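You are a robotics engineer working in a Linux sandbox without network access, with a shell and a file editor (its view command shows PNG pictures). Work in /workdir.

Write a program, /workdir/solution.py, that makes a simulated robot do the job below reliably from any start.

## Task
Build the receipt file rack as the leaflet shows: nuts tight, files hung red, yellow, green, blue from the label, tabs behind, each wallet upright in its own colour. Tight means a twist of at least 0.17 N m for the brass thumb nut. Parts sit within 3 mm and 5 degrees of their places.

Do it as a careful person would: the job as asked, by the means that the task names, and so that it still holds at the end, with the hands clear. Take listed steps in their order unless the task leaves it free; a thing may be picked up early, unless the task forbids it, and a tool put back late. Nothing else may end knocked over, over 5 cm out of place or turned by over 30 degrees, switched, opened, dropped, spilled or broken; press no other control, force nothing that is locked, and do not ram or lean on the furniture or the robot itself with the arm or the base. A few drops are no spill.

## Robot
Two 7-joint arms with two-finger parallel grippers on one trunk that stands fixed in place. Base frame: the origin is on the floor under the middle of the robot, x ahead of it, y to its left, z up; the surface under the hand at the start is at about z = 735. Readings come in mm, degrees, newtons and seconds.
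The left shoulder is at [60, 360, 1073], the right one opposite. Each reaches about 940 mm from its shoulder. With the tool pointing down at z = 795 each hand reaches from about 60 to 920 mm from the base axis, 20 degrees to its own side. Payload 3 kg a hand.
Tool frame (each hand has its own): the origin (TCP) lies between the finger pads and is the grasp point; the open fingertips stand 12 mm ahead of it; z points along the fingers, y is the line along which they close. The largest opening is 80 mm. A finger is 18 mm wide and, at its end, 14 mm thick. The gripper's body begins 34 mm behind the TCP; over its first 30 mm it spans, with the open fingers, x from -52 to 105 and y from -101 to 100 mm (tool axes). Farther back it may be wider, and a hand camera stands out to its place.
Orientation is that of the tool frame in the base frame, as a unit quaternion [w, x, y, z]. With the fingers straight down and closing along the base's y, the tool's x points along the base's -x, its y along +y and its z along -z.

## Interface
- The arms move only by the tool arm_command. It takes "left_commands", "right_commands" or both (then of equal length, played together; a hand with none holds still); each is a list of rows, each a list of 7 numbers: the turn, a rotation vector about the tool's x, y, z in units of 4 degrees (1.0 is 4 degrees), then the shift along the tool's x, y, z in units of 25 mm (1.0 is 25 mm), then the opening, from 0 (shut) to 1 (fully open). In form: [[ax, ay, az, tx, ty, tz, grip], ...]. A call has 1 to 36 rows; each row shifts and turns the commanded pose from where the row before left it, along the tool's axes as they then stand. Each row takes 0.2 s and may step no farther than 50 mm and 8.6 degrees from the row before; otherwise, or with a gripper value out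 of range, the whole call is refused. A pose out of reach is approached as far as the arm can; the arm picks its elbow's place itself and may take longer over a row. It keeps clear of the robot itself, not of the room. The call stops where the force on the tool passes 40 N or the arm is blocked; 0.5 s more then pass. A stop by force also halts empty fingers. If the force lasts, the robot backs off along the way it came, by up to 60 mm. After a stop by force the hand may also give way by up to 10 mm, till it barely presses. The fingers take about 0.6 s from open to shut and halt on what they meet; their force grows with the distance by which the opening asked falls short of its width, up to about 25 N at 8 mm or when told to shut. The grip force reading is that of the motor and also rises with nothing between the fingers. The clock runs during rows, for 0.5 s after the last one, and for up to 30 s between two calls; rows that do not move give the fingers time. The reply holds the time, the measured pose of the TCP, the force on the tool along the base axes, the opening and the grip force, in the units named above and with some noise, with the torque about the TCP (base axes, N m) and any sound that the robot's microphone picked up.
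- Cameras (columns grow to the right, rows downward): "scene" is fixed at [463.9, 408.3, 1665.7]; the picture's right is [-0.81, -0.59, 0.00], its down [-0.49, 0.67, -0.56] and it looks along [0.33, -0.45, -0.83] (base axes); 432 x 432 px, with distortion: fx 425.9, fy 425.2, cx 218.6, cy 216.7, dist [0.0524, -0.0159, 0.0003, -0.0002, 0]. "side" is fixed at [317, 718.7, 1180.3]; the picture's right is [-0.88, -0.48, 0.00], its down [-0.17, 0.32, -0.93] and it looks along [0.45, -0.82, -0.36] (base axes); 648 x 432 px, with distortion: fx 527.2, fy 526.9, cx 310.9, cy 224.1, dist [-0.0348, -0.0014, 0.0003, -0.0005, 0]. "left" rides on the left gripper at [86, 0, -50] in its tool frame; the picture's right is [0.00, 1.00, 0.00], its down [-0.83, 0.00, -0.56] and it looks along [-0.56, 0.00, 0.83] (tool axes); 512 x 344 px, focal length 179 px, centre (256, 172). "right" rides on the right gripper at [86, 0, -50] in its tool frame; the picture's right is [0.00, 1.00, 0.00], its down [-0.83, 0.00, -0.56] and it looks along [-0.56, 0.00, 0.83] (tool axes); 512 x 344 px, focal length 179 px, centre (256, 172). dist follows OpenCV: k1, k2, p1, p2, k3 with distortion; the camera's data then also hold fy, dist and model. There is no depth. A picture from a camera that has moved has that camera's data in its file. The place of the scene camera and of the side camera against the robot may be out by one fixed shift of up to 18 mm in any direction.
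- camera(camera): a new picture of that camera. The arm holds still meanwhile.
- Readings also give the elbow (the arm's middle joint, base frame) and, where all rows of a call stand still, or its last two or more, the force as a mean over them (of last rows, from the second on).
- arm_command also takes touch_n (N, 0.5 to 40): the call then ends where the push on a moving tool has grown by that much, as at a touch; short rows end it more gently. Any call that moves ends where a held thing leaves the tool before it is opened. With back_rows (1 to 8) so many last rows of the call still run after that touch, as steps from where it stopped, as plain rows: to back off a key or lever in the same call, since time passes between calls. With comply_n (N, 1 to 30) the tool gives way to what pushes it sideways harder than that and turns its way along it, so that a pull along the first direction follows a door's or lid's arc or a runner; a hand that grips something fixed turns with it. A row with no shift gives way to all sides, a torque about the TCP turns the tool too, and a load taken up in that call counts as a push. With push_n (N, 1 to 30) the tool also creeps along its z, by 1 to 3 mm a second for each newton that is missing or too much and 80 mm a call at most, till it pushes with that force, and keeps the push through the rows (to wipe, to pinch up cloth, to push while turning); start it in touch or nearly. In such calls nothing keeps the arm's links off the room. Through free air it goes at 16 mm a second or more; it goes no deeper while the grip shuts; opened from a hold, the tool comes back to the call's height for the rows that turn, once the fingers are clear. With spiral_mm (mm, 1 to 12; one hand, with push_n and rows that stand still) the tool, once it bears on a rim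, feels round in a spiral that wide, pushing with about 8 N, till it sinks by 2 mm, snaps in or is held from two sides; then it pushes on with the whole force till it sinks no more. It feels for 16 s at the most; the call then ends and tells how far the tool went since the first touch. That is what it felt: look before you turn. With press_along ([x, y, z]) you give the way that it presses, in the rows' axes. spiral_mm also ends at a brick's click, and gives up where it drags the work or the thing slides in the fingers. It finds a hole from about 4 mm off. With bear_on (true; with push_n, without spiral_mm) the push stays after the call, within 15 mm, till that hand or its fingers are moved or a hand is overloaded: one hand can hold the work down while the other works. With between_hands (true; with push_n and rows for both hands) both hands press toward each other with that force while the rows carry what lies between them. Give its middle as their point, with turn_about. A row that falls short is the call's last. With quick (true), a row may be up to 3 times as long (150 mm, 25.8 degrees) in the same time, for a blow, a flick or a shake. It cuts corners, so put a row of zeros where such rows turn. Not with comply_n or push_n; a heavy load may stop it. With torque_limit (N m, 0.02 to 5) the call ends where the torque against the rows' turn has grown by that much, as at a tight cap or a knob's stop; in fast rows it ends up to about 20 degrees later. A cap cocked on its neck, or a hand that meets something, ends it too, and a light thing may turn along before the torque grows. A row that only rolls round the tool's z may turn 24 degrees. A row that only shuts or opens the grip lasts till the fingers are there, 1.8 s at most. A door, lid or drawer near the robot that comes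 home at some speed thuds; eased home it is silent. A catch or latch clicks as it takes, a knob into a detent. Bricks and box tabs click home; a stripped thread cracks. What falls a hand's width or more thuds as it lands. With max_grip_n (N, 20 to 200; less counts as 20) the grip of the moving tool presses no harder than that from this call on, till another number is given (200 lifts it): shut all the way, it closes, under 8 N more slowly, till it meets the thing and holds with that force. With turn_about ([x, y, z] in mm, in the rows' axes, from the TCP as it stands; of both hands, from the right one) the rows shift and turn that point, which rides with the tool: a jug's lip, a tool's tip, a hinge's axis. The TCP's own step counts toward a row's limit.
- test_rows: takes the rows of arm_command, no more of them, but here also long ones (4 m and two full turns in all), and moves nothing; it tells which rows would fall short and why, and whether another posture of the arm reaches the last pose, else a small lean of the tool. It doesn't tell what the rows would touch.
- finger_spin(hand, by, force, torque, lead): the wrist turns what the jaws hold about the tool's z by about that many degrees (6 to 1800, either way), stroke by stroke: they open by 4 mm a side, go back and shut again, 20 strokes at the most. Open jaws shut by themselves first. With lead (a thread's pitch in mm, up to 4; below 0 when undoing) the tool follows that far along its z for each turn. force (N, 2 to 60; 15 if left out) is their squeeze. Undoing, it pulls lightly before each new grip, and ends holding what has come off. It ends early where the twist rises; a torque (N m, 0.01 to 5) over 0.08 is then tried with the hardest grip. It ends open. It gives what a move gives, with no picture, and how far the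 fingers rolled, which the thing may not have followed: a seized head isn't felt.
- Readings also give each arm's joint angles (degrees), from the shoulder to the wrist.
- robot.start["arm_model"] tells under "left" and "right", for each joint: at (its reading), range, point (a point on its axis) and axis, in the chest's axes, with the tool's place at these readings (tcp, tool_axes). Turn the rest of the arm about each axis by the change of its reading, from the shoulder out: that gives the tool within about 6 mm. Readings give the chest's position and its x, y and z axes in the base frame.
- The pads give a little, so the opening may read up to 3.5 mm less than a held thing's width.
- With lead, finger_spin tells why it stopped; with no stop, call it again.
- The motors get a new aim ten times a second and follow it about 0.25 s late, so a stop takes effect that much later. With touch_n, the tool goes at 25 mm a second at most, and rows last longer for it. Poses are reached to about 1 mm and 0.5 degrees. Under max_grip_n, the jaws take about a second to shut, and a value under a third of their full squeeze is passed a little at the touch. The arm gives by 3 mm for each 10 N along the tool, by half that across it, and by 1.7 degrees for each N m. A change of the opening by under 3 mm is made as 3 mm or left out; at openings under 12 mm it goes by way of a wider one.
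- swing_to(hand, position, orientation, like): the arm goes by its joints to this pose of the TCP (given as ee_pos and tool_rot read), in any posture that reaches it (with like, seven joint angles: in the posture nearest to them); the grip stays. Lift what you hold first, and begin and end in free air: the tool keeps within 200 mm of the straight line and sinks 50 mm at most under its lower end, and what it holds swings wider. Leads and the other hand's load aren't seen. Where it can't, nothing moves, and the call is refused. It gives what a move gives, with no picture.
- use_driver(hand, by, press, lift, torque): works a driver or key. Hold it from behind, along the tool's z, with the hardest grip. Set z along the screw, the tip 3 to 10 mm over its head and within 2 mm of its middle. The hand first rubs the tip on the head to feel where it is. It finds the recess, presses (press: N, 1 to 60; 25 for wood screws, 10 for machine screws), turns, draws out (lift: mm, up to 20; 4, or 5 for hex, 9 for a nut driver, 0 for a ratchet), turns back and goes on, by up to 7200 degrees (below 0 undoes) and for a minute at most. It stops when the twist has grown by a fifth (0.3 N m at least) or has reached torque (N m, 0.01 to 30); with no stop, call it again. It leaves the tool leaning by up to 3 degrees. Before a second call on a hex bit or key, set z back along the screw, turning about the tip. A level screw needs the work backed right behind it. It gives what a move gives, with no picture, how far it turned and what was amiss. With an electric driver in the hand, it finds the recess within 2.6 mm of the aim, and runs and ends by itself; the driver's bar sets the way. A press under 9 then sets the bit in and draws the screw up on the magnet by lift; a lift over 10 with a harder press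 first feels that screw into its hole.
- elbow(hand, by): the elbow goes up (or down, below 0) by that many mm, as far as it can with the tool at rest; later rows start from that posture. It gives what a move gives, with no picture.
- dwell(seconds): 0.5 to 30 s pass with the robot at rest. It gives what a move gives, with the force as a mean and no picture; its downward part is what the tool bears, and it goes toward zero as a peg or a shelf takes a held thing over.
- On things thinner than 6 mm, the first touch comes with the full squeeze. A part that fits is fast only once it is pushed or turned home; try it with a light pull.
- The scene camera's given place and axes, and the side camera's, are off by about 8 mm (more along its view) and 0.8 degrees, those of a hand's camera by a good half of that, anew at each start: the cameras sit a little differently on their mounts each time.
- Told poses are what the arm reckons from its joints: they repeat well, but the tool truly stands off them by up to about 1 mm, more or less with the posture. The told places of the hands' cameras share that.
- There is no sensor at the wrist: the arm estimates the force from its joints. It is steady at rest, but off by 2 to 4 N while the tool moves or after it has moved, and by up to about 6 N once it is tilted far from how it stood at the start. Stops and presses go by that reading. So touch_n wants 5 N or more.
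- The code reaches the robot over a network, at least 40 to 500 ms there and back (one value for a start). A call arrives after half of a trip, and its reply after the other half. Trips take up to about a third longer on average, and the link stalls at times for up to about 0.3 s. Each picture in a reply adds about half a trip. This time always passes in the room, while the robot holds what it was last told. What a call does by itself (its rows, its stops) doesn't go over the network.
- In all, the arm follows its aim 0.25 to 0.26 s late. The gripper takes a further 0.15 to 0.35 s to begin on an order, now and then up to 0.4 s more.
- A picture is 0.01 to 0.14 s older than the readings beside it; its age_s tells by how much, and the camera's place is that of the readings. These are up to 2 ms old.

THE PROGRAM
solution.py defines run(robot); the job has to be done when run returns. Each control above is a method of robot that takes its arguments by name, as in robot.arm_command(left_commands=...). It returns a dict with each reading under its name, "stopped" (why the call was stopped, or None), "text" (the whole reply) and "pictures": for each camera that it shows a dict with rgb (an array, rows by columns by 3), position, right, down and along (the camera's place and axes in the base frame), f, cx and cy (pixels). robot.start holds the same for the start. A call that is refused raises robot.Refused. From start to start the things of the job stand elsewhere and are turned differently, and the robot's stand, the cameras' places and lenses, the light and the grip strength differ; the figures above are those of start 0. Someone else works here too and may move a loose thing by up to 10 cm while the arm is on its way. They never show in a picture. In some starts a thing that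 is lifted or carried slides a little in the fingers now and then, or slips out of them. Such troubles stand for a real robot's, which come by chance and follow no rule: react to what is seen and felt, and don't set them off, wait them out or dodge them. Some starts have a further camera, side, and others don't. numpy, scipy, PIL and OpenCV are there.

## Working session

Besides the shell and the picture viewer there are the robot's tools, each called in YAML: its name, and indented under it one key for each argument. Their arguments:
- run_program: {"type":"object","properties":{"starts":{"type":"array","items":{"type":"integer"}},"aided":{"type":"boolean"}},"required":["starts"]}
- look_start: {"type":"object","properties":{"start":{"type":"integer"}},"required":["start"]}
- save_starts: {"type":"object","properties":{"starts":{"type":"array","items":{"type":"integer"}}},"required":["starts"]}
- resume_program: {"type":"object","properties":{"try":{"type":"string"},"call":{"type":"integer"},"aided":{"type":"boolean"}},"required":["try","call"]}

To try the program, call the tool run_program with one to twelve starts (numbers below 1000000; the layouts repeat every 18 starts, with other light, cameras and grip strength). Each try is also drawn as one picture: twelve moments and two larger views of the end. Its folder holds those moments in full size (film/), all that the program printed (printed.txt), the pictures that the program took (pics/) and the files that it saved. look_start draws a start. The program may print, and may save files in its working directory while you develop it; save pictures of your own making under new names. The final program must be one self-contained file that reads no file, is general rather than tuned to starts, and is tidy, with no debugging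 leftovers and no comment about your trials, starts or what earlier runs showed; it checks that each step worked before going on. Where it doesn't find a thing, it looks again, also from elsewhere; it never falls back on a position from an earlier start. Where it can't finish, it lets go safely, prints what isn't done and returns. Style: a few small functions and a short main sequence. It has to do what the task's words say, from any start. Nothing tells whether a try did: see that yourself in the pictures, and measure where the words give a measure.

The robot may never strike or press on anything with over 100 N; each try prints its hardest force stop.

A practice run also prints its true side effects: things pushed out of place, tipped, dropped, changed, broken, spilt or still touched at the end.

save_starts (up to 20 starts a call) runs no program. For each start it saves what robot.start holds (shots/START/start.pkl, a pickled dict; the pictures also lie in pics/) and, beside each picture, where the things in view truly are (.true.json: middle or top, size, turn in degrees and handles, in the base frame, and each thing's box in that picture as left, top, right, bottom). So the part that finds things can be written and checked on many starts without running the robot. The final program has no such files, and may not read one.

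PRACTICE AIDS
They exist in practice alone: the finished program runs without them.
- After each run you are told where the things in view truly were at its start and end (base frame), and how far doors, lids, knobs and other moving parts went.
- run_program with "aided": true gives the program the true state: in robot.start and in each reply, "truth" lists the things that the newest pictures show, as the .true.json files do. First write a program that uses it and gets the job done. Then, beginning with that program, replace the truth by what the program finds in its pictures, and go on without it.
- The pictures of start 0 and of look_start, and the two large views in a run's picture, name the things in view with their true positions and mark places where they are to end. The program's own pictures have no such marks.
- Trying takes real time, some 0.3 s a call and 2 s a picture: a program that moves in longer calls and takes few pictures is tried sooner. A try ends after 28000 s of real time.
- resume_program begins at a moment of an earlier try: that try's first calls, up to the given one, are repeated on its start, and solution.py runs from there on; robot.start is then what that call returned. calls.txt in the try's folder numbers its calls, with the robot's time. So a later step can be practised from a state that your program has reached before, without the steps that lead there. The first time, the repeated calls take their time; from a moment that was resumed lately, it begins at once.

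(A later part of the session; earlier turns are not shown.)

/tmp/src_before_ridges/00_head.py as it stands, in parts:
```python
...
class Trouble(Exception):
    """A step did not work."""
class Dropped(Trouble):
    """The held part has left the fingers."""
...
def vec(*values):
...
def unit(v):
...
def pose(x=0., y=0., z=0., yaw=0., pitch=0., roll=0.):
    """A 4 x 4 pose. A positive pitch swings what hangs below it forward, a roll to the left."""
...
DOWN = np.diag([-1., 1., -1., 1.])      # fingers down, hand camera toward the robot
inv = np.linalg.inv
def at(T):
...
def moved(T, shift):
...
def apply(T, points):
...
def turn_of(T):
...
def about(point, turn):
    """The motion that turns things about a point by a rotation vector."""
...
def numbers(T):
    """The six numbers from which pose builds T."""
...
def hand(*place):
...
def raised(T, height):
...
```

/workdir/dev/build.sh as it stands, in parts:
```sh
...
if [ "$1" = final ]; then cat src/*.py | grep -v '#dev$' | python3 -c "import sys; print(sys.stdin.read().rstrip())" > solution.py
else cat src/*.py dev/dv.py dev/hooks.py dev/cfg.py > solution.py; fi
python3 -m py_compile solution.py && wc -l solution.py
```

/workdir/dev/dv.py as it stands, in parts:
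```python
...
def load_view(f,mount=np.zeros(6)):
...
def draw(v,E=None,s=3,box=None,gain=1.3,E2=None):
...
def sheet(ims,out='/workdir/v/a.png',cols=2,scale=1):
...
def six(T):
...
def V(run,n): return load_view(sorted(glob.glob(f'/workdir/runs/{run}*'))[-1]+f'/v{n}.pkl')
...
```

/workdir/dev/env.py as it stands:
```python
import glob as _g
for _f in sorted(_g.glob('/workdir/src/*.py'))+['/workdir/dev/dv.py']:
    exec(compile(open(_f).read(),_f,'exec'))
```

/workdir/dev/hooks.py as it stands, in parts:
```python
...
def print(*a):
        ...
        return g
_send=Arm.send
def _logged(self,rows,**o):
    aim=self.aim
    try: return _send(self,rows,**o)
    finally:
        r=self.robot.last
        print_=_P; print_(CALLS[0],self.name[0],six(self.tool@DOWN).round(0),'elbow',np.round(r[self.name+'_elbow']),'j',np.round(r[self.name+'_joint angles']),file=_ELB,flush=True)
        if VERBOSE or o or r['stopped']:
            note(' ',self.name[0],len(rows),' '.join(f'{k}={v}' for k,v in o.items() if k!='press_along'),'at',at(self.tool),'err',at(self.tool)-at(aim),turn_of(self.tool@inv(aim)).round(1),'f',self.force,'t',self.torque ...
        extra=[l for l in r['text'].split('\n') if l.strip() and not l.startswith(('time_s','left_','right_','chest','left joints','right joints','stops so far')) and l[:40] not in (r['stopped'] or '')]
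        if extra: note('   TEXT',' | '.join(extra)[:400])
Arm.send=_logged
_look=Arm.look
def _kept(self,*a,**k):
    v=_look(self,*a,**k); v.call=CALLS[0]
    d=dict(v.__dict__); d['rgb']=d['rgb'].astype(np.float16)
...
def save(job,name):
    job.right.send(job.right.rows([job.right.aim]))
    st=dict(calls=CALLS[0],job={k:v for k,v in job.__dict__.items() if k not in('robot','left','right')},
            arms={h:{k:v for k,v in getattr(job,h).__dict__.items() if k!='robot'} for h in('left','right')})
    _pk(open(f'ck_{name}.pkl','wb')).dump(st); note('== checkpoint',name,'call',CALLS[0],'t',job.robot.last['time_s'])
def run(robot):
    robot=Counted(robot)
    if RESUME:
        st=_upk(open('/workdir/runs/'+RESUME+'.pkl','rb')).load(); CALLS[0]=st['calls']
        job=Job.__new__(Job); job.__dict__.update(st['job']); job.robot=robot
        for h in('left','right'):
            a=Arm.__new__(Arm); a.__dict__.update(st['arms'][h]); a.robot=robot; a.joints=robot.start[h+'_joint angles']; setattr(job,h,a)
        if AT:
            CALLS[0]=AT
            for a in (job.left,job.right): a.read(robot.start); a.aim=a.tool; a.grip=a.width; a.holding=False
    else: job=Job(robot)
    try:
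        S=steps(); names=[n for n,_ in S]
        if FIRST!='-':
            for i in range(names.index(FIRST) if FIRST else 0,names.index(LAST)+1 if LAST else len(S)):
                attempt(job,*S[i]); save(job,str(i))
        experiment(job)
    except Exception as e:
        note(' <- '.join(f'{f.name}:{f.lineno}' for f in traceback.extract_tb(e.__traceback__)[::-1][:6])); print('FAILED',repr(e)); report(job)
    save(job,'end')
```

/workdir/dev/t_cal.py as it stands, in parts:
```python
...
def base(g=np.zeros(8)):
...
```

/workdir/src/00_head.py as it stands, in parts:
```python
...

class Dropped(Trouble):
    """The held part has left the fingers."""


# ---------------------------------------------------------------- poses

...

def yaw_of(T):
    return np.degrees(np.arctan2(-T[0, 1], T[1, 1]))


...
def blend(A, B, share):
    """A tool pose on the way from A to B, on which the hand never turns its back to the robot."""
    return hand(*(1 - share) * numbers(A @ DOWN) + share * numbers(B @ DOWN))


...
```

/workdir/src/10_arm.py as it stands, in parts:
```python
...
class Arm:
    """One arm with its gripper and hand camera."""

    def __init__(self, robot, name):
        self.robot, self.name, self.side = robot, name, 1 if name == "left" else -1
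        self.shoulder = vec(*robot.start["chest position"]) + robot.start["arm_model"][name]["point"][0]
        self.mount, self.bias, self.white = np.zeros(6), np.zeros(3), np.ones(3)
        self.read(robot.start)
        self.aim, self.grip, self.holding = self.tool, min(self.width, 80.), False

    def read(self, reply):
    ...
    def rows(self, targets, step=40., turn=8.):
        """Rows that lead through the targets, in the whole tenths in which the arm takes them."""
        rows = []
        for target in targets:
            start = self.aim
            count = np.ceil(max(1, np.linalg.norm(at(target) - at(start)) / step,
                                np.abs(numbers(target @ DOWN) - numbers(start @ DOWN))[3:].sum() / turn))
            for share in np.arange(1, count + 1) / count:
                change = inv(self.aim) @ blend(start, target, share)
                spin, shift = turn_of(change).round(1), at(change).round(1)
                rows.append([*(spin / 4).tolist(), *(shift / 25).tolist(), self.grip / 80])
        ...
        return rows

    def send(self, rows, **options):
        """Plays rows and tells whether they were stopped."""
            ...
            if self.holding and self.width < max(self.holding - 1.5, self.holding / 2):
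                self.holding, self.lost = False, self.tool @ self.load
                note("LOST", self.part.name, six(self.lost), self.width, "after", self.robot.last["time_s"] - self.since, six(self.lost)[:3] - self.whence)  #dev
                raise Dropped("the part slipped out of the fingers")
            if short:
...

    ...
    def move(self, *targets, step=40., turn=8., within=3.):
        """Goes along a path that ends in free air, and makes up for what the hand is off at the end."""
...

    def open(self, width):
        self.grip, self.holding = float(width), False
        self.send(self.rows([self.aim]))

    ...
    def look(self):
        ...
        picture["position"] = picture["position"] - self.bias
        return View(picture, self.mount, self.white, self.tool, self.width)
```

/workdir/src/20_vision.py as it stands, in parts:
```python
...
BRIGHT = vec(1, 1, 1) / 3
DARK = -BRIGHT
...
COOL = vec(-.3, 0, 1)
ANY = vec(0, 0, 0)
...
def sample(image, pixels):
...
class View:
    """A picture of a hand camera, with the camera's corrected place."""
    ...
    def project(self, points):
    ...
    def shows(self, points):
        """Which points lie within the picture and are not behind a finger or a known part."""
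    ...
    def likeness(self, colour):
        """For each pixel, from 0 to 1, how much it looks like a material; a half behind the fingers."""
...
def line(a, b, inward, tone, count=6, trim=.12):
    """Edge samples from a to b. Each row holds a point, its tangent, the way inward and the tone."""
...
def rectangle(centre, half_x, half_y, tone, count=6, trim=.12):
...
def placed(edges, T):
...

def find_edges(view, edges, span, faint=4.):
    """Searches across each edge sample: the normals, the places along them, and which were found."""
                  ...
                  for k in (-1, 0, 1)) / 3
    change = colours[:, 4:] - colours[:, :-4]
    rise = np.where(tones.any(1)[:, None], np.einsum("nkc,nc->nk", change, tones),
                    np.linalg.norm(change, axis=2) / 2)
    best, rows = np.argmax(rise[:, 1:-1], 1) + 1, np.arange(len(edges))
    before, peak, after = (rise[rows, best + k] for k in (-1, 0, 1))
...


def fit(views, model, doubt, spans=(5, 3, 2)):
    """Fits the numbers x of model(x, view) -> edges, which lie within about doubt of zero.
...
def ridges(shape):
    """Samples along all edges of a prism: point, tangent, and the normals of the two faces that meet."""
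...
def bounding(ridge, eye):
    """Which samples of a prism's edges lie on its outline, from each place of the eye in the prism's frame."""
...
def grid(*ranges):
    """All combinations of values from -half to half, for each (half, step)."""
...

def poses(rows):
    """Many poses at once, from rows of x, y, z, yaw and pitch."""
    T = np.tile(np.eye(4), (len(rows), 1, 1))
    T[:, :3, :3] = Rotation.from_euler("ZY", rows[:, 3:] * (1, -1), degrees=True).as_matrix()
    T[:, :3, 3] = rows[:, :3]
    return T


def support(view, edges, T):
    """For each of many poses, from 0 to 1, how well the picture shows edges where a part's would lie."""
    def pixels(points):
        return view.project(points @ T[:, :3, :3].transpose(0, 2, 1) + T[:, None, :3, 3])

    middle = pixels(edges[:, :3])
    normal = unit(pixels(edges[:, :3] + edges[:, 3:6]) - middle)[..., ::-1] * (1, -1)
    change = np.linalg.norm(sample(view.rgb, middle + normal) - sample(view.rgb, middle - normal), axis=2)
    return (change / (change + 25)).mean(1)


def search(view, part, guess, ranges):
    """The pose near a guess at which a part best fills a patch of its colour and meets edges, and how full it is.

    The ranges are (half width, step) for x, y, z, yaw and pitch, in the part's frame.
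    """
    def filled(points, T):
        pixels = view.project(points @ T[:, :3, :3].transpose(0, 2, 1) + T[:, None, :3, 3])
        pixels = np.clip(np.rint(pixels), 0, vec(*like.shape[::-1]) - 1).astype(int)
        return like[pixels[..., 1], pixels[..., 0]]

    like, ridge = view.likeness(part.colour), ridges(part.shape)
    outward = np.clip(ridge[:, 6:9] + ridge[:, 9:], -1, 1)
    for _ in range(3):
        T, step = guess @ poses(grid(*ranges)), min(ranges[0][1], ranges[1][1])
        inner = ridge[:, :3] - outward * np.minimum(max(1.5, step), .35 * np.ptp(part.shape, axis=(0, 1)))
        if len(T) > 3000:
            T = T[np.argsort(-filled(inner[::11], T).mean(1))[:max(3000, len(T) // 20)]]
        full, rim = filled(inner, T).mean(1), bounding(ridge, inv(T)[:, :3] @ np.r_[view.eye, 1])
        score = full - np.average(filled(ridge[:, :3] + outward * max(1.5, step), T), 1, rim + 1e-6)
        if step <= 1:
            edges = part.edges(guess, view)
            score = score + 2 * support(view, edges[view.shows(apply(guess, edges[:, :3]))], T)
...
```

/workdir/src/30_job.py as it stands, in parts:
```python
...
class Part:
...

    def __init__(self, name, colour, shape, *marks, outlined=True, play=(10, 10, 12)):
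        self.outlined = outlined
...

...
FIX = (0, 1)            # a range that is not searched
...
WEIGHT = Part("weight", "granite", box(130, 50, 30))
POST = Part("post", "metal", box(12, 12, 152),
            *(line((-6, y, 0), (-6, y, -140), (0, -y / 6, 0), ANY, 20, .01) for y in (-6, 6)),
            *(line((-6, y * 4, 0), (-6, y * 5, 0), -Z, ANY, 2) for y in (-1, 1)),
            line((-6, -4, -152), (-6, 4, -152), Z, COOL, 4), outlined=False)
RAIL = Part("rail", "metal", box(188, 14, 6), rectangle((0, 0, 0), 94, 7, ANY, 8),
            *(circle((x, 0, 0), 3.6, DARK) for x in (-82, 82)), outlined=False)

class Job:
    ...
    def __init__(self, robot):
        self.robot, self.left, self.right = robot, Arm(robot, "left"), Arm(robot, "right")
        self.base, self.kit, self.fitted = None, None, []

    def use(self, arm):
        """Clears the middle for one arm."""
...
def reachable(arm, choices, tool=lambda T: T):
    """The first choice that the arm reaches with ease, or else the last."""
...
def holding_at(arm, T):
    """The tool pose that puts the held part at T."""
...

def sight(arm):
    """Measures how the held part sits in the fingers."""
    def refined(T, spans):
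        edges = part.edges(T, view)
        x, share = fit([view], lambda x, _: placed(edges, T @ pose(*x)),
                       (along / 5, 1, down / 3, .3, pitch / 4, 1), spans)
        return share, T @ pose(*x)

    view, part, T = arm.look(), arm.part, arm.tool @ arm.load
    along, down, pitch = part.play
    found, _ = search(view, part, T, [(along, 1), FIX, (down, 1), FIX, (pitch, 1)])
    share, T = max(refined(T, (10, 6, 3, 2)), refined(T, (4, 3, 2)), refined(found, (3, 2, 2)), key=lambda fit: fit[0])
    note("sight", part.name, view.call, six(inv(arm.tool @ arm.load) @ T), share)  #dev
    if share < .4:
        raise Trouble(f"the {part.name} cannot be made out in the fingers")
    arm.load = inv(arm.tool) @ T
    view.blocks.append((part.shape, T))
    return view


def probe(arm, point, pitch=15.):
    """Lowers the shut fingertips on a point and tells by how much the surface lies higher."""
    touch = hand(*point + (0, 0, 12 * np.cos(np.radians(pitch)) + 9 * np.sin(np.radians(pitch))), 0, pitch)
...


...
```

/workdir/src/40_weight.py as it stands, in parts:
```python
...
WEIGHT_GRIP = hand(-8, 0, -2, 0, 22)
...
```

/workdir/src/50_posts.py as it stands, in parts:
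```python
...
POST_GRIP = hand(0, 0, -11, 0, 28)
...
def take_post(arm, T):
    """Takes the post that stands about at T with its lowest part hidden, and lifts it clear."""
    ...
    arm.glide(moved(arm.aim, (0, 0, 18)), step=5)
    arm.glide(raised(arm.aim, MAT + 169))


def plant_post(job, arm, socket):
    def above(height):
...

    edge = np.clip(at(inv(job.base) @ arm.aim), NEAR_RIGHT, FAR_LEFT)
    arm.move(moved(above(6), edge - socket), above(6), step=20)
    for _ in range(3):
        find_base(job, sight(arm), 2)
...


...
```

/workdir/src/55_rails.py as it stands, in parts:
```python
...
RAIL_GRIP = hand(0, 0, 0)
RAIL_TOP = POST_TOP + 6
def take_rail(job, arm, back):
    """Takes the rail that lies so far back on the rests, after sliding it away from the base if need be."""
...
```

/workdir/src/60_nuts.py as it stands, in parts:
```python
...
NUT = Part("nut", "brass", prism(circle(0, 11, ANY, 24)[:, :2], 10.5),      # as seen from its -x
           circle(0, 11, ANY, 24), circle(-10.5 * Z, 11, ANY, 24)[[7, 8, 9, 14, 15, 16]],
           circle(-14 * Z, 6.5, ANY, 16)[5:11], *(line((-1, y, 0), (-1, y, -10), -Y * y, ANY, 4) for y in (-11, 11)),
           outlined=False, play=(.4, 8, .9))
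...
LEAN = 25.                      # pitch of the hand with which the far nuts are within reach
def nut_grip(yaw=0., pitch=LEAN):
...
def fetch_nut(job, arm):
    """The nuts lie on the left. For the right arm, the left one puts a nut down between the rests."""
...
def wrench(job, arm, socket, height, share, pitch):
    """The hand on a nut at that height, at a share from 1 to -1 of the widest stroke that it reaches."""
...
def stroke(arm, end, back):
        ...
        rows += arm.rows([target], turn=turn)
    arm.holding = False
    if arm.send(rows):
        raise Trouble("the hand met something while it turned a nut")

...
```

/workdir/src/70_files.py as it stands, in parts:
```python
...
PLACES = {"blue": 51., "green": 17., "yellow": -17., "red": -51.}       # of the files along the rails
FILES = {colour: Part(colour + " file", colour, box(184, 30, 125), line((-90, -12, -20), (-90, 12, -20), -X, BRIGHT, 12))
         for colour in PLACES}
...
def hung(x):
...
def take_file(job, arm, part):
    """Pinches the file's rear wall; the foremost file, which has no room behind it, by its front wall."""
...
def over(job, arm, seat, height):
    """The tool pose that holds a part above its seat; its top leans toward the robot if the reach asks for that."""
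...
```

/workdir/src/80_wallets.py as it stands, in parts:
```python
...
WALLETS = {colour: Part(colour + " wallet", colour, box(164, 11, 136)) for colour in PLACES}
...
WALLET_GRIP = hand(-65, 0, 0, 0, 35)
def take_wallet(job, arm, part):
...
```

View /workdir/v/a.png

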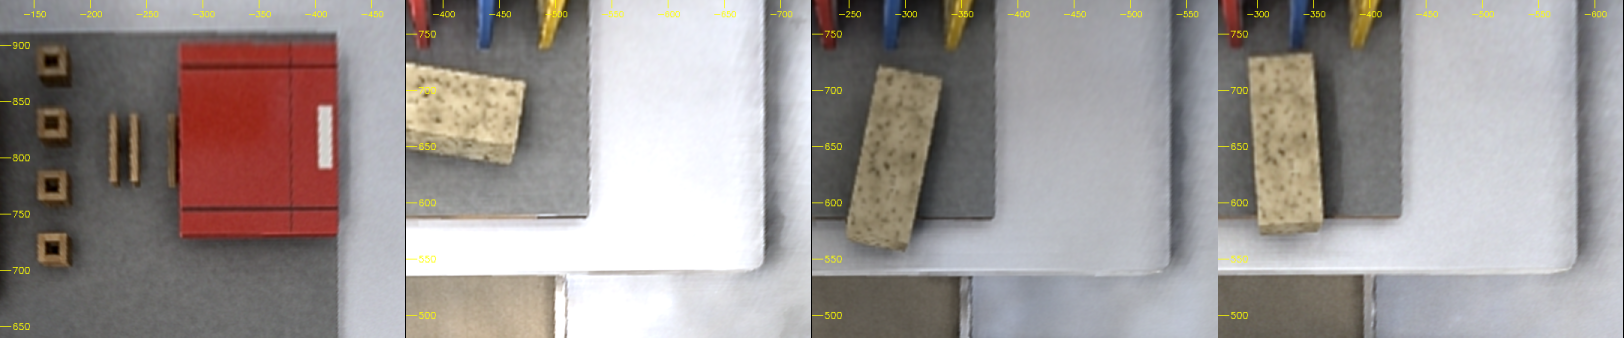

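```bash
cd /workdir
cp -r src /tmp/src_037
python3 - <<'E'
def sub(f,a,b):
    s=open(f).read(); assert s.count(a)==1,(f,a,s.count(a)); open(f,'w').write(s.replace(a,b))
f='src/20_vision.py'
s=open(f).read()
s=s[:s.index('def poses(rows):')]+'''def poses(rows):
    """Many poses at once, from rows of the six numbers that pose takes."""
    T = np.tile(np.eye(4), (len(rows), 1, 1))
    T[:, :3, :3] = Rotation.from_euler("ZYX", rows[:, 3:] * (1, -1, 1), degrees=True).as_matrix()
    T[:, :3, 3] = rows[:, :3]
    return T


def spread(T, points):
    """The points of a part in each of many poses."""
    return points @ T[:, :3, :3].transpose(0, 2, 1) + T[:, None, :3, 3]


def support(view, edges, T):
    """For each of many poses, from 0 to 1, how well the picture shows edges where a part's would lie."""
    middle, ahead, inside = (view.project(spread(T, edges[:, :3] + d)) for d in (0, edges[:, 3:6], edges[:, 6:9]))
    normal = unit(ahead - middle)[..., ::-1] * (1, -1)
    normal *= np.sign(np.sum(normal * (inside - middle), -1, keepdims=True))
    rise = contrast(sample(view.rgb, middle + normal) - sample(view.rgb, middle - normal), edges[:, 9:]).clip(0)
    return (rise / (rise + 13)).mean(1)


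def fill(view, like, shape, T, margin, thinning=1):
    """For each of many poses, how full of its colour a prism is, and by how much fuller than its surroundings."""
    def filled(points):
        pixels = np.clip(np.rint(view.project(spread(T, points))), 0, vec(*like.shape[::-1]) - 1).astype(int)
        return like[pixels[..., 1], pixels[..., 0]]

    ridge = ridges(shape)[::thinning]
    outward = np.clip(ridge[:, 6:9] + ridge[:, 9:], -1, 1)
    full = filled(ridge[:, :3] - outward * np.minimum(margin, .35 * np.ptp(shape, axis=(0, 1)))).mean(1)
    rim = bounding(ridge, np.einsum("nji,nj->ni", T[:, :3, :3], view.eye - T[:, :3, 3]))
    return full, full - np.average(filled(ridge[:, :3] + outward * margin), 1, rim + 1e-6)


def search(view, part, guess, ranges):
    """The pose near a guess at which a part best fills a patch of its colour and meets edges, and how full it is.

    The ranges are (half width, step) for x, y, z, yaw and pitch, in the part's frame.
    """
    like = view.likeness(part.colour)
    for _ in range(3):
        T, step = guess @ poses(grid(*ranges, FIX)), min(ranges[0][1], ranges[1][1])
        if len(T) > 3000:
            T = T[np.argsort(-fill(view, like, part.shape, T, max(1.5, step), 11)[0])[:max(3000, len(T) // 20)]]
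        full, score = fill(view, like, part.shape, T, max(1.5, step))
        if step <= 1:
            edges = part.edges(guess, view)
            edges = edges[view.shows(apply(guess, edges[:, :3]))]
            score = score * (part.colour != "metal") + 2 * support(view, edges, T)
        guess = T[np.argmax(score)]
        ranges = [(min(half, step), step / 2) for half, step in ranges]
    return guess, full[np.argmax(score)]


'''
open(f,'w').write(s)
sub(f,'''    change = colours[:, 4:] - colours[:, :-4]
    rise = np.where(tones.any(1)[:, None], np.einsum("nkc,nc->nk", change, tones),
                    np.linalg.norm(change, axis=2) / 2)
''','''    rise = contrast(colours[:, 4:] - colours[:, :-4], tones[:, None])
''')
sub(f,'''def find_edges(''','''def contrast(change, tones):
    return np.where(tones.any(-1), np.sum(change * tones, -1), np.linalg.norm(change, axis=-1) / 2)


def find_edges(''')
f='src/30_job.py'
sub(f,'''            *(line((-6, y, 0), (-6, y, -140), (0, -y / 6, 0), ANY, 20, .01) for y in (-6, 6)),
            *(line((-6, y * 4, 0), (-6, y * 5, 0), -Z, ANY, 2) for y in (-1, 1)),
            line((-6, -4, -152), (-6, 4, -152), Z, COOL, 4), outlined=False)''','''            *(line((-6, y, 0), (-6, y, -140), -Y * y, ANY, 14, .01) for y in (-6, 6)),
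            *(line((0, y, 3), (0, y, 12), -Y * y, DARK, 3) for y in (-3, 3)),
            line((-5, -2, 0), (-5, 2, 0), -Z, BRIGHT, 8), line((-6, -4, -152), (-6, 4, -152), Z, COOL, 8),
            outlined=False, play=(2, 24, 14))''')
s=open(f).read()
a=s.index('def sight(arm):'); b=s.index('def probe(')
s=s[:a]+'''def sight(arm):
    """Measures how the held part sits in the fingers; it may have slid down and turned since it was taken."""
    def refined(T, spans, slack=1.):
        edges = part.edges(T, view)
        x, share = fit([view], lambda x, _: placed(edges, T @ pose(*x)),
                       (slack * along / 5, 1, slack * min(down, 10) / 3, .3, slack * pitch / 4, 1), spans)
        return share + .06 * (slack < 1), T @ pose(*x)

    view, part, T = arm.look(), arm.part, arm.tool @ arm.load
    along, down, pitch = part.play
    found, _ = search(view, part, T @ pose(z=-down / 3), [(along, 1), FIX, (down * .8, 1), FIX, (pitch, 1)])
    share, T = max(refined(T, (3, 2, 2), .2), refined(T, (10, 6, 3, 2)), refined(T, (4, 3, 2)),
                   refined(found, (3, 2, 2)), key=lambda fit: fit[0])
    note("sight", part.name, view.call, six(inv(arm.tool @ arm.load) @ T), share)  #dev
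    if share < .4:
        raise Trouble(f"the {part.name} cannot be made out in the fingers")
    arm.load = inv(arm.tool) @ T
    view.blocks.append((part.shape, T))
    return view


'''+s[b:]
open(f,'w').write(s)
E
cat > dev/t_sight.py <<'E'
import sys,re
exec(open('/workdir/dev/env.py').read())
name=sys.argv[1]; rows=[]
def note(*a): out.append(a)
for d in sorted(sum((glob.glob(f'/workdir/runs/{r}*') for r in sys.argv[2:]),[])):
    L=open(d+'/log.txt').read().split('\n'); prev=-99
    for i,l in enumerate(L):
        m=re.match(r'\[\d+\] sight (.*?) (\d+) \[(.*)\] (.*)',l)
        if not m or name not in m[1]: continue
        n=int(m[2]); again=n-prev<11 and name in('post','rail','weight'); prev=n
        if again: continue
        v=load_view(f'{d}/v{n}.pkl')
        c=m[1].split()[0]
        part,grip={'post':(POST,POST_GRIP),'rail':(RAIL,RAIL_GRIP),'nut':(NUT,nut_grip()),'weight':(WEIGHT,WEIGHT_GRIP)}.get(name) or ((FILES[c],hand(-15,-14 if c=='red' else 14,-3,0,10)) if name=='file' else (WALLETS[c],WALLET_GRIP))
        class A: pass
        arm=A(); arm.look=lambda:v; arm.part=part; arm.tool=v.tool; arm.load=inv(grip); out=[]
        try: sight(arm)
        except Trouble: pass
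        new=out[0][3]; old=vec(*m[3].split()); tz=np.nan
        for l2,l3 in zip(L[i:i+12],L[i+1:i+13]):
            if ' rest ' in l3:
                tz={'post':891,'rail':908}[name]-float(re.search(r'at \[(.*?)\]',l2)[1].split()[2]); break
        rows.append(np.r_[new,out[0][4],new[2]-tz,old[2]-tz])
        if np.abs(new-old).max()>1.5 or np.abs(new).max()>2.5 or out[0][4]<.65: print(d[-11:],n,m[1],'new',new.round(1),round(out[0][4],2),'old',old.round(1),m[4],'z true',round(tz,1))
rows=np.array(rows); print(len(rows),'median',np.nanmedian(rows,0),'mad',np.nanmedian(np.abs(rows-np.nanmedian(rows,0)),0)*1.5)
E
python3 dev/t_sight.py post 036 037;  python3 dev/t_sight.py rail 036 037
```

```text
/036_start0 132 post new [-0.   0.1  1.4 -0.   0.3  0. ] 0.94 old [-0.8  0.2  4.3  0.  -0.1 -0. ] 0.96 z true 1.5
/036_start0 161 post new [-0.   0.4  3.   0.  -0.3  0. ] 0.94 old [-1.1  0.3  1.3 -0.   0.5  0.1] 0.91 z true 1.2
/036_start0 181 post new [ 0.   0.3  2.7 -0.   0.1 -0.1] 0.83 old [-0.4  0.4  2.5 -0.   0.3 -0.1] 0.91 z true -12.6
/036_start2 102 post new [ 0.  -0.6  0.3  0.   0.5  0.2] 0.91 old [-2.  -0.6  0.6  0.   1.2  0.1] 1.02 z true 0.8
/036_start4 103 post new [-0.   0.7  0.5 -0.  -0.1 -0.1] 0.87 old [-4.   0.6 -0.3 -0.   1.6 -0. ] 0.93 z true 0.4
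/036_start8 132 post new [ 0.  -0.6  0.6  0.   0.6  0.1] 0.96 old [-1.8 -0.5  0.8  0.   1.3  0. ] 0.95 z true 0.8
/036_start8 172 post new [-0.  -0.4  3.   0.  -0.2  0.1] 0.9 old [-0.8 -0.5  2.8  0.   0.1  0.1] 0.98 z true 2.7
037_start18 91 post new [ 2.5  0.2  0.6 -0.  -0.7  0.3] 0.96 old [-1.3  0.3 -0.2 -0.   0.9  0.3] 0.98 z true 0.1
037_start18 110 post new [ 2.5  0.3  1.8  0.  -0.5 -0.5] 0.91 old [-0.4  0.   1.2  0.   0.7 -0.4] 1.0 z true 1.5
037_start18 130 post new [ 1.   0.2  2.2 -0.   0.7 -0.1] 0.91 old [ 0.   0.   3.8 -0.   0.6  0.1] 1.0 z true 1.6
037_start18 148 post new [ 2.5  0.2  0.   0.  -0.6  0.2] 0.95 old [-0.2  0.2 -0.5 -0.   0.6  0.2] 0.95 z true -0.1
037_start22 180 post new [ -2.   -1.  -19.9   0.    8.5  -1.2] 0.74 old [10.8 -1.4  3.5  0.  -2.7 -0.6] 0.64 z true -3.2
037_start23 111 post new [-0.   1.  -0.1 -0.  -0.4 -0.3] 1.0 old [-1.7  0.9 -0.3 -0.   0.3 -0.2] 0.93 z true -0.5
037_start26 93 post new [ 0.  -0.3  0.6  0.   0.7  0. ] 0.94 old [ 0.2 -0.2  5.6  0.  -0.6 -0. ] 1.0 z true 1.4
037_start27 143 post new [-0.1  0.3  2.   0.  -0.5  0.1] 0.92 old [-2.   0.4  1.6 -0.   0.4  0.1] 0.98 z true 1.4
037_start27 162 post new [-0.   0.5  0.6  0.  -0.2  0.2] 0.98 old [-1.8  0.4  0.5 -0.   0.5  0.2] 0.98 z true 0.5
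037_start28 125 post new [-2.   0.1  0.2 -0.   0.6 -0. ] 0.9 old [-0.2  0.3  0.  -0.  -0.  -0.1] 0.98 z true -14.4
037_start28 191 post new [-0.  -0.  10.1  0.  13.1  0.1] 0.41 old [ 9.9 -0.2 -2.2 -0.  -6.2 -0.2] 0.28 z true nan
037_start30 180 post new [ 3.5 -0.3  2.1  0.  -0.8  0.2] 0.87 old [-0.2 -0.   1.9 -0.   0.6  0. ] 0.91 z true 1.4
68 median [ 0.   -0.11  0.44  0.    0.22  0.03  0.95  0.11 -0.04] mad [0.   0.61 0.5  0.01 0.49 0.17 0.05 0.28 0.36]
037_start23 191 rail new [-2.3  0.5  2.8  0.3 -2.   0. ] 0.82 old [-2.2  0.5  2.8  0.3 -2.   0. ] 0.82 z true -0.2
037_start27 233 rail new [ 0.7  0.8 -2.3  0.1  1.4  0.1] 0.75 old [ 1.1  1.  -0.3 -0.  -0.1  0.2] 0.74 z true -0.5
18 median [ 0.03  0.09  0.56 -0.   -0.1   0.01  0.82  0.16  0.45] mad [0.56 0.63 0.62 0.13 0.18 0.09 0.06 0.53 0.32]
```

```bash
cd /workdir; grep calibrate runs/037_start23/log.txt runs/037_start27/log.txt; python3 - <<'E'
exec(open('/workdir/dev/env.py').read())
ims=[]
for r,n,x in (('037_start23',191,(-2.3,.5,2.8,.3,-2,0)),('037_start27',233,(.7,.8,-2.3,.1,1.4,.1))):
    v=V(r,n); T=v.tool@inv(RAIL_GRIP); E=placed(RAIL.edges(T,v),T)
    ims.append(draw(v,E,s=3,gain=1.1,E2=placed(RAIL.edges(T,v),T@pose(*x)))[:,520:1020])
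sheet(ims,cols=2,scale=.8)
E
```

```text
runs/037_start23/log.txt:[22] calibrate [ 1.78  3.76  7.16  0.59  0.02  0.24  0.54  3.55  0.38 -0.45] 0.98
runs/037_start23/log.txt:[42] calibrate [-1.69 -0.58  1.4   0.22 -0.02 -0.54 -1.06  0.18  0.18  0.01] 0.98
runs/037_start27/log.txt:[22] calibrate [-1.06 -0.03 -2.45 -0.09  0.14  0.23 -2.48 -2.59 -0.12 -0.06] 0.99
runs/037_start27/log.txt:[42] calibrate [ 3.68  3.9   3.97 -0.22 -0.3  -0.52 -0.24 -0.53  0.31 -0.02] 0.98
```

View /workdir/v/a.png

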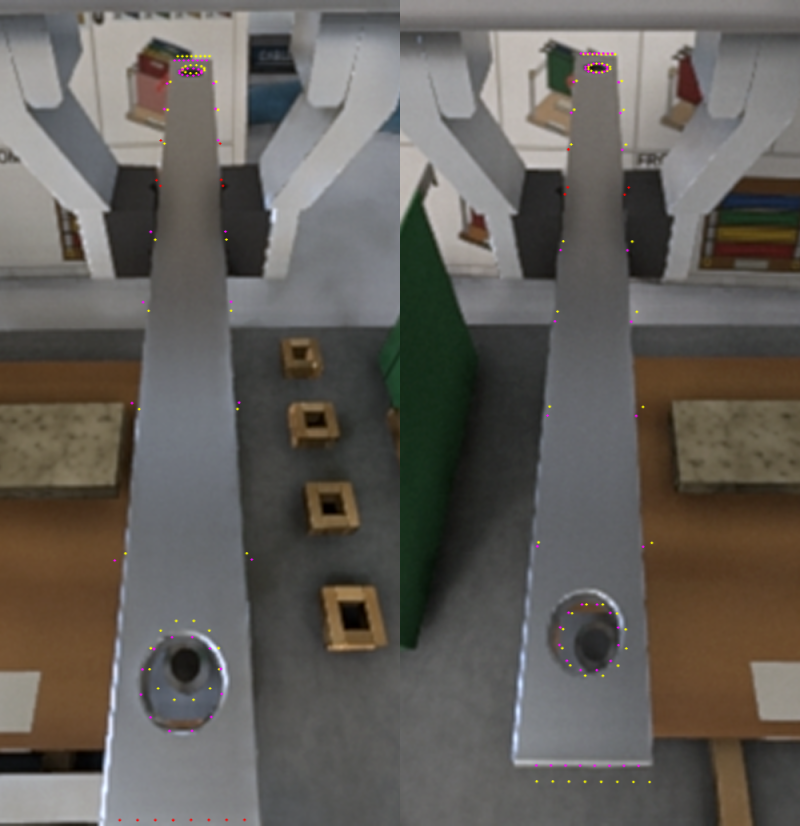

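```bash
cd /workdir; cp src/30_job.py /tmp/j.py; for v in "4.2, ANY|(10, 10, 12)" "4.2, ANY|(10, 8, 4)" "3.9, DARK|(10, 8, 4)" "3.6, DARK|(10, 8, 3)"; do a=${v%|*}; b=${v#*|}; sed "s/3.6, DARK) for x in (-82, 82)), outlined=False)/$a) for x in (-82, 82)), outlined=False, play=$b)/; s/rectangle((0, 0, 0), 94, 7, ANY, 8),/rectangle((0, 0, 0), 94, 7, ANY, 10, .06),/" /tmp/j.py > src/30_job.py; echo "== $v"; python3 dev/t_sight.py rail 036 037; done; cp /tmp/j.py src/30_job.py; for p in nut weight file wallet; do python3 dev/t_sight.py $p 036 037 | cut -c1-150; done
```

```text
== 4.2, ANY|(10, 10, 12)
037_start23 191 rail new [-1.9  0.4 -0.8  0.1  0.3  0.3] 0.94 old [-2.2  0.5  2.8  0.3 -2.   0. ] 0.82 z true -0.2
18 median [-0.14  0.09 -0.05 -0.07  0.37 -0.02  0.88 -0.42  0.45] mad [1.03 0.54 0.41 0.11 0.16 0.07 0.12 0.28 0.32]
== 4.2, ANY|(10, 8, 4)
037_start23 191 rail new [-1.9  0.4 -0.8  0.1  0.2  0.3] 0.94 old [-2.2  0.5  2.8  0.3 -2.   0. ] 0.82 z true -0.2
18 median [-0.11  0.09 -0.03 -0.07  0.23  0.01  0.88 -0.33  0.45] mad [1.01 0.6  0.45 0.09 0.18 0.1  0.09 0.21 0.32]
== 3.9, DARK|(10, 8, 4)
037_start23 191 rail new [-2.1  0.4 -0.1  0.2 -0.1  0.4] 0.86 old [-2.2  0.5  2.8  0.3 -2.   0. ] 0.82 z true -0.2
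18 median [-0.07  0.08  0.28 -0.05  0.08  0.    0.86  0.06  0.45] mad [0.87 0.61 0.41 0.11 0.23 0.13 0.05 0.28 0.32]
== 3.6, DARK|(10, 8, 3)
/036_start8 192 rail new [ 0.2 -0.4  0.1  0.1 -0.   0. ] 0.62 old [ 0.4 -0.4  0.8  0.1 -0.6 -0. ] 0.67 z true 0.4
037_start23 191 rail new [-1.3  0.5 -0.6  0.2  0.1  0.4] 0.84 old [-2.2  0.5  2.8  0.3 -2.   0. ] 0.82 z true -0.2
18 median [ 0.05  0.09  0.39 -0.03 -0.02  0.02  0.84 -0.06  0.45] mad [0.71 0.64 0.58 0.08 0.06 0.11 0.06 0.4  0.32]
/036_start1 262 nut new [-0.   0.1 -0.3  0.   0.   0. ] 0.56 old [-0.   0.1 -0.3  0.   0.  -0. ] 0.54 z true nan
037_start30 341 nut new [-0.   0.2 -0.4  0.  -0.   0.1] 0.63 old [-0.   0.2 -0.4  0.  -0.   0.2] 0.61 z true nan
25 median [-0.   -0.14  0.38  0.    0.    0.05  0.71   nan   nan] mad [0.   0.42 0.57 0.   0.   0.13 0.08  nan  nan]
/036_start1 577 blue file new [ 0.6 -2.3 -3.2  0.1  0.1  0.1] 0.86 old [ 0.6 -2.3 -3.2  0.2  0.1  0.1] 0.86 z true nan
037_start18 538 blue file new [-0.6  0.7 -0.5  0.2 -0.3 -0. ] 0.88 old [ 0.2 -1.3 -2.7 -0.2 -0.8  1.1] 0.88 z true nan
037_start18 620 green file new [-1.  -1.7 -2.5 -0.1 -0.4  1.5] 0.76 old [-1.  -1.7 -2.5 -0.1 -0.4  1.5] 0.76 z true nan
037_start18 658 yellow file new [ 1.4 -1.3 -2.6 -0.1 -0.9  0.8] 0.86 old [ 1.4 -1.3 -2.6 -0.2 -0.8  0.8] 0.86 z true nan
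037_start20 638 blue file new [ 1.4  0.2  2.5 -0.2 -0.6  1.1] 0.81 old [ 1.4  0.2  2.5 -0.2 -0.6  1.1] 0.8 z true nan
037_start27 632 blue file new [ 0.  -1.7 -8.9  0.1 -1.8  0.2] 0.92 old [ 0.  -1.7 -8.9  0.1 -1.8  0.2] 0.92 z true nan
037_start30 594 green file new [ 3.1 -0.1 -1.3  0.1 -0.1  0.3] 0.78 old [ 3.1 -0.1 -1.3  0.1 -0.1  0.3] 0.78 z true nan
24 median [ 0.19  0.12 -0.47  0.06 -0.24  0.    0.85   nan   nan] mad [0.58 0.9  0.84 0.17 0.35 0.43 0.06  nan  nan]
/036_start1 766 green wallet new [-0.4  0.  -3.7  0.  -3.7  0. ] 0.84 old [-0.4  0.  -3.7  0.  -3.7  0. ] 0.84 z true nan
/036_start1 840 red wallet new [ 0.8  0.4 -4.4 -0.1 -3.1  0.2] 0.82 old [ 0.8  0.4 -4.4 -0.  -3.1  0.2] 0.82 z true nan
037_start24 746 yellow wallet new [ 5.  -0.6 -3.1  0.1 -2.2  0.4] 0.84 old [ 0.6 -0.4 -0.4  0.  -0.2  0.3] 0.8 z true nan
13 median [ 0.04  0.04 -0.3   0.01 -0.19  0.01  0.84   nan   nan] mad [0.32 0.61 0.73 0.09 0.59 0.2  0.05  nan  nan]/workdir/dev/t_sight.py:25: RuntimeWarning: All-NaN slice encountered
  rows=np.array(rows); print(len(rows),'median',np.nanmedian(rows,0),'mad',np.nanmedian(np.abs(rows-np.nanmedian(rows,0)),0)*1.5)
Traceback (most recent call last):
  File "/workdir/dev/t_sight.py", line 22, in <module>
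    tz={'post':891,'rail':908}[name]-float(re.search(r'at \[(.*?)\]',l2)[1].split()[2]); break
       ~~~~~~~~~~~~~~~~~~~~~~~^^^^^^
KeyError: 'weight'
/workdir/dev/t_sight.py:25: RuntimeWarning: All-NaN slice encountered
  rows=np.array(rows); print(len(rows),'median',np.nanmedian(rows,0),'mad',np.nanmedian(np.abs(rows-np.nanmedian(rows,0)),0)*1.5)
/workdir/dev/t_sight.py:25: RuntimeWarning: All-NaN slice encountered
  rows=np.array(rows); print(len(rows),'median',np.nanmedian(rows,0),'mad',np.nanmedian(np.abs(rows-np.nanmedian(rows,0)),0)*1.5)
```

```bash
cd /workdir; python3 - <<'E'
def sub(f,a,b):
    s=open(f).read(); assert s.count(a)==1,(f,a,s.count(a)); open(f,'w').write(s.replace(a,b))
f='src/00_head.py'
sub(f,'''class Dropped(Trouble):
    """The held part has left the fingers."""


''','')
sub(f,'''    return hand(*(1 - share) * numbers(A @ DOWN) + share * numbers(B @ DOWN))
''','''    if angle(A, B) < 45:
        return pose(*share * (at(B) - at(A))) @ about(at(A), share * turn_of(B @ inv(A))) @ A
    return hand(*(1 - share) * numbers(A @ DOWN) + share * numbers(B @ DOWN))
''')
sub(f,'''def yaw_of(T):''','''def angle(A, B):
    return np.linalg.norm(turn_of(inv(A) @ B))


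def tilt_of(T):
    return np.degrees(np.arccos(np.clip(T[2, 2], -1, 1)))


def yaw_of(T):''')
f='src/10_arm.py'
sub(f,'''    def __init__(self, robot, name):
        self.robot, self.name, self.side = robot, name, 1 if name == "left" else -1
''','''    def __init__(self, job, robot, name):
        self.job, self.robot, self.name, self.side = job, robot, name, 1 if name == "left" else -1
''')
sub(f,'''            count = np.ceil(max(1, np.linalg.norm(at(target) - at(start)) / step,
                                np.abs(numbers(target @ DOWN) - numbers(start @ DOWN))[3:].sum() / turn))
''','''            sweep = angle(start, target)
            if sweep >= 45:
                sweep = np.abs(numbers(target @ DOWN) - numbers(start @ DOWN))[3:].sum()
            count = np.ceil(max(1, np.linalg.norm(at(target) - at(start)) / step, sweep / turn))
''')
sub(f,'''                self.holding, self.lost = False, self.tool @ self.load
                note("LOST", self.part.name, six(self.lost), self.width, "after", self.robot.last["time_s"] - self.since, six(self.lost)[:3] - self.whence)  #dev
                raise Dropped("the part slipped out of the fingers")''','''                self.part_with()
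                note("LOST", self.part.name, six(self.job.loose), self.width, "after", self.robot.last["time_s"] - self.since, at(self.tool) - self.whence)  #dev
                raise Trouble(f"the {self.part.name} slipped out of the fingers")''')
sub(f,'''    def open(self, width):
        self.grip, self.holding = float(width), False
''','''    def part_with(self):
        """Notes where the held part leaves the fingers."""
        if self.holding:
            self.job.loose, self.holding = self.tool @ self.load, False

    def open(self, width):
        self.part_with()
        self.grip = float(width)
''')
sub(f,'''        return View(picture, self.mount, self.white, self.tool, self.width)''','''        self.view = View(picture, self.mount, self.white, self.tool, self.width)
        return self.view''')
f='src/20_vision.py'
sub(f,'def search(view, part, guess, ranges):','def search(view, part, guess, ranges, pivot=np.eye(4)):')
sub(f,'guess @ poses(grid(*ranges, FIX)), min','guess @ pivot @ poses(grid(*ranges, FIX)) @ inv(pivot), min')
f='src/30_job.py'
sub(f,'rectangle((0, 0, 0), 94, 7, ANY, 8),','rectangle((0, 0, 0), 94, 7, ANY, 10, .06),')
sub(f,'3.6, DARK) for x in (-82, 82)), outlined=False)','3.9, DARK) for x in (-82, 82)), outlined=False, play=(7, 8, 4))')
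sub(f,'play=(10, 10, 12)):','play=(4, 12, 12)):')
sub(f,'''lambda x, _: placed(edges, T @ pose(*x)),
                       (slack * along / 5, 1, slack * min(down, 10) / 3, .3, slack * pitch / 4, 1), spans)
        return share + .06 * (slack < 1), T @ pose(*x)

    view, part, T = arm.look(), arm.part, arm.tool @ arm.load
''','''lambda x, _: placed(edges, T @ pivot @ pose(*x) @ inv(pivot)),
                       (along / 4, 1, slack * min(down, 10) / 3, .3, slack * pitch / 4, 1), spans)
        return share + .06 * (slack < 1), T @ pivot @ pose(*x) @ inv(pivot)

    view, part, T, pivot = arm.look(), arm.part, arm.tool @ arm.load, pose(*at(inv(arm.load)))
''')
sub(f,'FIX, (pitch, 1)])','FIX, (pitch, 1)], pivot)')
sub(f,'''        self.robot, self.left, self.right = robot, Arm(robot, "left"), Arm(robot, "right")
        self.base, self.kit, self.fitted = None, None, []
''','''        self.robot, self.left, self.right = robot, Arm(self, robot, "left"), Arm(self, robot, "right")
        self.base, self.kit, self.fitted, self.loose = None, None, [], None
''')
sub('src/50_posts.py','MAT + 169','MAT + 188')
sub('src/50_posts.py','''    edge = np.clip(at(inv(job.base) @ arm.aim), NEAR_RIGHT, FAR_LEFT)
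    arm.move(moved(above(6), edge - socket), above(6), step=20)
''','''    arm.move(above(25), above(8), step=30)
''')
sub('src/60_nuts.py','''    arm.holding = False
    if arm.send(rows):''','''    arm.part_with()
    if arm.send(rows):''')
f='dev/hooks.py'
sub(f,"if k!='robot'} for h","if k not in('robot','job','view')} for h")
sub(f,"a.robot=robot; a.joints","a.robot=robot; a.job=job; a.joints")
sub(f,"job.robot=robot\n","job.robot=robot; job.loose=None\n")
sub(f,'''    aim=self.aim
    try: return _send(self,rows,**o)
''','''    aim=self.aim
    if DROP[0] is not None and self.holding and not o and (DROP[1] in self.part.name):
        k=int(DROP[0]); DROP[0]-=len(rows)
        if k<len(rows) and k<34:
            DROP[0]=None; note('INJECT',self.part.name,k,len(rows))
            cut=[list(r) for r in rows[:k+3]]; cut+=[[0]*7 for _ in range(k+3-len(cut))]
            for r in cut[k:k+2]: r[6]=min(1,(self.holding+10)/80)
            self.robot.arm_command(**{self.name+'_commands':cut}); rows=[[0]*7]+rows[k+3:]
            try: _send(self,rows[:1])
            except Trouble: self.aim=self.tool; raise
        else: DROP[0]=max(0,DROP[0])
    try: return _send(self,rows,**o)
''')
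sub(f,"_send=Arm.send\n","_send=Arm.send; DROP=[None,'']\n")
E
cat > src/35_strays.py <<'E'
# ---------------------------------------------------------------- parts that have slipped

def survey(job, near):
    """Three views of the place around a point."""
    arm, views = job.use(job.left if near[1] > job.kit[1, 3] else job.right), []
    arm.grip = 80.
    for back, aside, pitch in ((110, -90, 0), (210, 0, 15), (110, 90, 0)):
        y = max(near[1] + aside, job.kit[1, 3] - 440)
        stands = [hand(max(x, 470), y, 1010, 0, pitch) for x in near[0] - back - np.arange(0, 300, 20)]
        arm.move(raised(arm.aim, 1010), reachable(arm, stands))
        views.append(arm.look())
    return views


E
for p in post rail file wallet; do python3 dev/t_sight.py $p 036 037 2>/dev/null| cut -c1-150 | tail -8; done
cat > dev/cfg.py <<'E'
LAST='weight'
def experiment(job):
    rng=np.random.default_rng(int(abs(job.left.mount[0])*1e5)); cases=[]
    def trial(part,lo,hi,f):
        DROP[:]=[rng.integers(lo,hi),part.name]; job.loose=None; k=DROP[0]
        try: f(); note('no drop',part.name)
        except Trouble as e: note('T',e)
        DROP[0]=None
        for a in (job.left,job.right):
            if a.holding: a.open(a.width+10)
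            a.aim=a.tool
        if job.loose is None: return
        views=survey(job,at(job.loose)); tr=job.robot.camera(camera='scene').get('truth')
        cases.append(dict(part=part.name,k=k,loose=job.loose,calls=[v.call for v in views],truth=tr,kit=job.kit,base=job.base))
        pickle.dump(cases,open('cases.pkl','wb'))
    def rail():
        take_rail(job,job.use(job.right),0); job.right.move(holding_at(job.right,job.base@pose(0,-106,RAIL_TOP+50)))
    def nut():
        fetch_nut(job,job.left); job.left.move(wrench(job,job.left,FAR_LEFT,200,0,LEAN))
    def post():
        take_post(job.use(job.right),job.kit@pose(-80,-182,130)); job.right.move(holding_at(job.right,job.base@pose(*NEAR_LEFT+(0,0,177))),step=30)
    def wallet(c):
        take_wallet(job,job.use(job.right),WALLETS[c]); job.right.move(moved(job.right.aim,(-20,60,0)),step=25)
    def file(c):
        take_file(job,job.use(job.left),FILES[c]); job.left.move(over(job,job.left,hung(-45),157),step=25,turn=6)
    trial(RAIL,3,13,rail); trial(POST,4,11,post); trial(NUT,3,12,nut)
    for c in list(PLACES)[rng.integers(2):][::2]+['red']*0: trial(WALLETS[c],2,11,lambda:wallet(c))
    for c in list(PLACES)[rng.integers(2):][::2]: trial(FILES[c],3,14,lambda:file(c))
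E
dev/build.sh dev
```

```text
037_start26 93 post new [-0.1 -0.3  0.6  0.   0.7  0. ] 0.94 old [ 0.2 -0.2  5.6  0.  -0.6 -0. ] 1.0 z true 1.4
037_start27 93 post new [ 2.   0.5  1.  -0.  -0.8  0. ] 0.98 old [-1.1  0.8  0.5 -0.   0.5 -0.1] 0.98 z true 1.6
037_start27 143 post new [-0.   0.3  2.   0.  -0.5  0.1] 0.92 old [-2.   0.4  1.6 -0.   0.4  0.1] 0.98 z true 1.4
037_start27 162 post new [-0.1  0.5  0.6  0.  -0.1  0.2] 0.98 old [-1.8  0.4  0.5 -0.   0.5  0.2] 0.98 z true 0.5
037_start28 125 post new [-2.9  0.1  0.1 -0.   1.  -0. ] 0.9 old [-0.2  0.3  0.  -0.  -0.  -0.1] 0.98 z true -14.4
037_start28 191 post new [ 0.3  0.6  0.9  0.  -1.5 -0.6] 0.33 old [ 9.9 -0.2 -2.2 -0.  -6.2 -0.2] 0.28 z true nan
037_start30 140 post new [ 2.  -0.4 -0.  -0.  -0.2  0.2] 0.96 old [-0.9 -0.4  0.4  0.   0.8  0.1] 0.91 z true -0.1
68 median [-0.05 -0.07  0.37  0.    0.24  0.03  0.94  0.1  -0.04] mad [0.06 0.61 0.51 0.01 0.47 0.18 0.04 0.29 0.36]
037_start23 191 rail new [-1.7  0.5 -0.4  0.2 -0.   0.4] 0.94 old [-2.2  0.5  2.8  0.3 -2.   0. ] 0.82 z true -0.2
18 median [-0.07  0.08  0.34 -0.05  0.08  0.02  0.88  0.02  0.45] mad [0.92 0.63 0.39 0.11 0.18 0.12 0.07 0.24 0.32]
037_start18 538 blue file new [-0.6  0.8 -0.5  0.2 -0.3 -0.1] 0.88 old [ 0.2 -1.3 -2.7 -0.2 -0.8  1.1] 0.88 z true nan
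037_start18 620 green file new [-0.9 -1.8 -2.5 -0.2 -0.4  1.4] 0.78 old [-1.  -1.7 -2.5 -0.1 -0.4  1.5] 0.76 z true nan
037_start18 658 yellow file new [ 1.4 -1.3 -2.6 -0.2 -0.9  0.8] 0.86 old [ 1.4 -1.3 -2.6 -0.2 -0.8  0.8] 0.86 z true nan
037_start20 638 blue file new [ 1.4  0.2  2.5 -0.2 -0.6  1.1] 0.8 old [ 1.4  0.2  2.5 -0.2 -0.6  1.1] 0.8 z true nan
037_start24 662 red file new [-0.7 -0.7  0.3  0.   0.5  0.4] 0.87 old [ 0.9  1.1  0.  -0.1 -0.3 -0.4] 0.85 z true nan
037_start27 632 blue file new [ 0.  -1.8 -8.9  0.  -1.8  0.2] 0.92 old [ 0.  -1.7 -8.9  0.1 -1.8  0.2] 0.92 z true nan
037_start30 594 green file new [ 3.1 -0.1 -1.3  0.1 -0.1  0.3] 0.78 old [ 3.1 -0.1 -1.3  0.1 -0.1  0.3] 0.78 z true nan
24 median [ 0.12  0.03 -0.54  0.05 -0.21  0.02  0.86   nan   nan] mad [0.63 0.99 1.06 0.11 0.39 0.43 0.07  nan  nan]
/036_start1 766 green wallet new [ 1.5 -0.1 -5.2 -0.  -4.5  0.1] 0.84 old [-0.4  0.  -3.7  0.  -3.7  0. ] 0.84 z true nan
/036_start1 840 red wallet new [ 0.3  0.4 -4.3 -0.  -2.9  0.2] 0.8 old [ 0.8  0.4 -4.4 -0.  -3.1  0.2] 0.82 z true nan
037_start30 757 blue wallet new [ 0.2 -0.7  2.4  0.   1.3 -0.2] 0.64 old [ 1.2 -0.7  1.8  0.1  0.9 -0.1] 0.68 z true nan
13 median [ 0.14 -0.08 -0.15 -0.01 -0.15 -0.    0.83   nan   nan] mad [0.3  0.67 0.38 0.02 0.45 0.21 0.06  nan  nan]
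1308 solution.py
```

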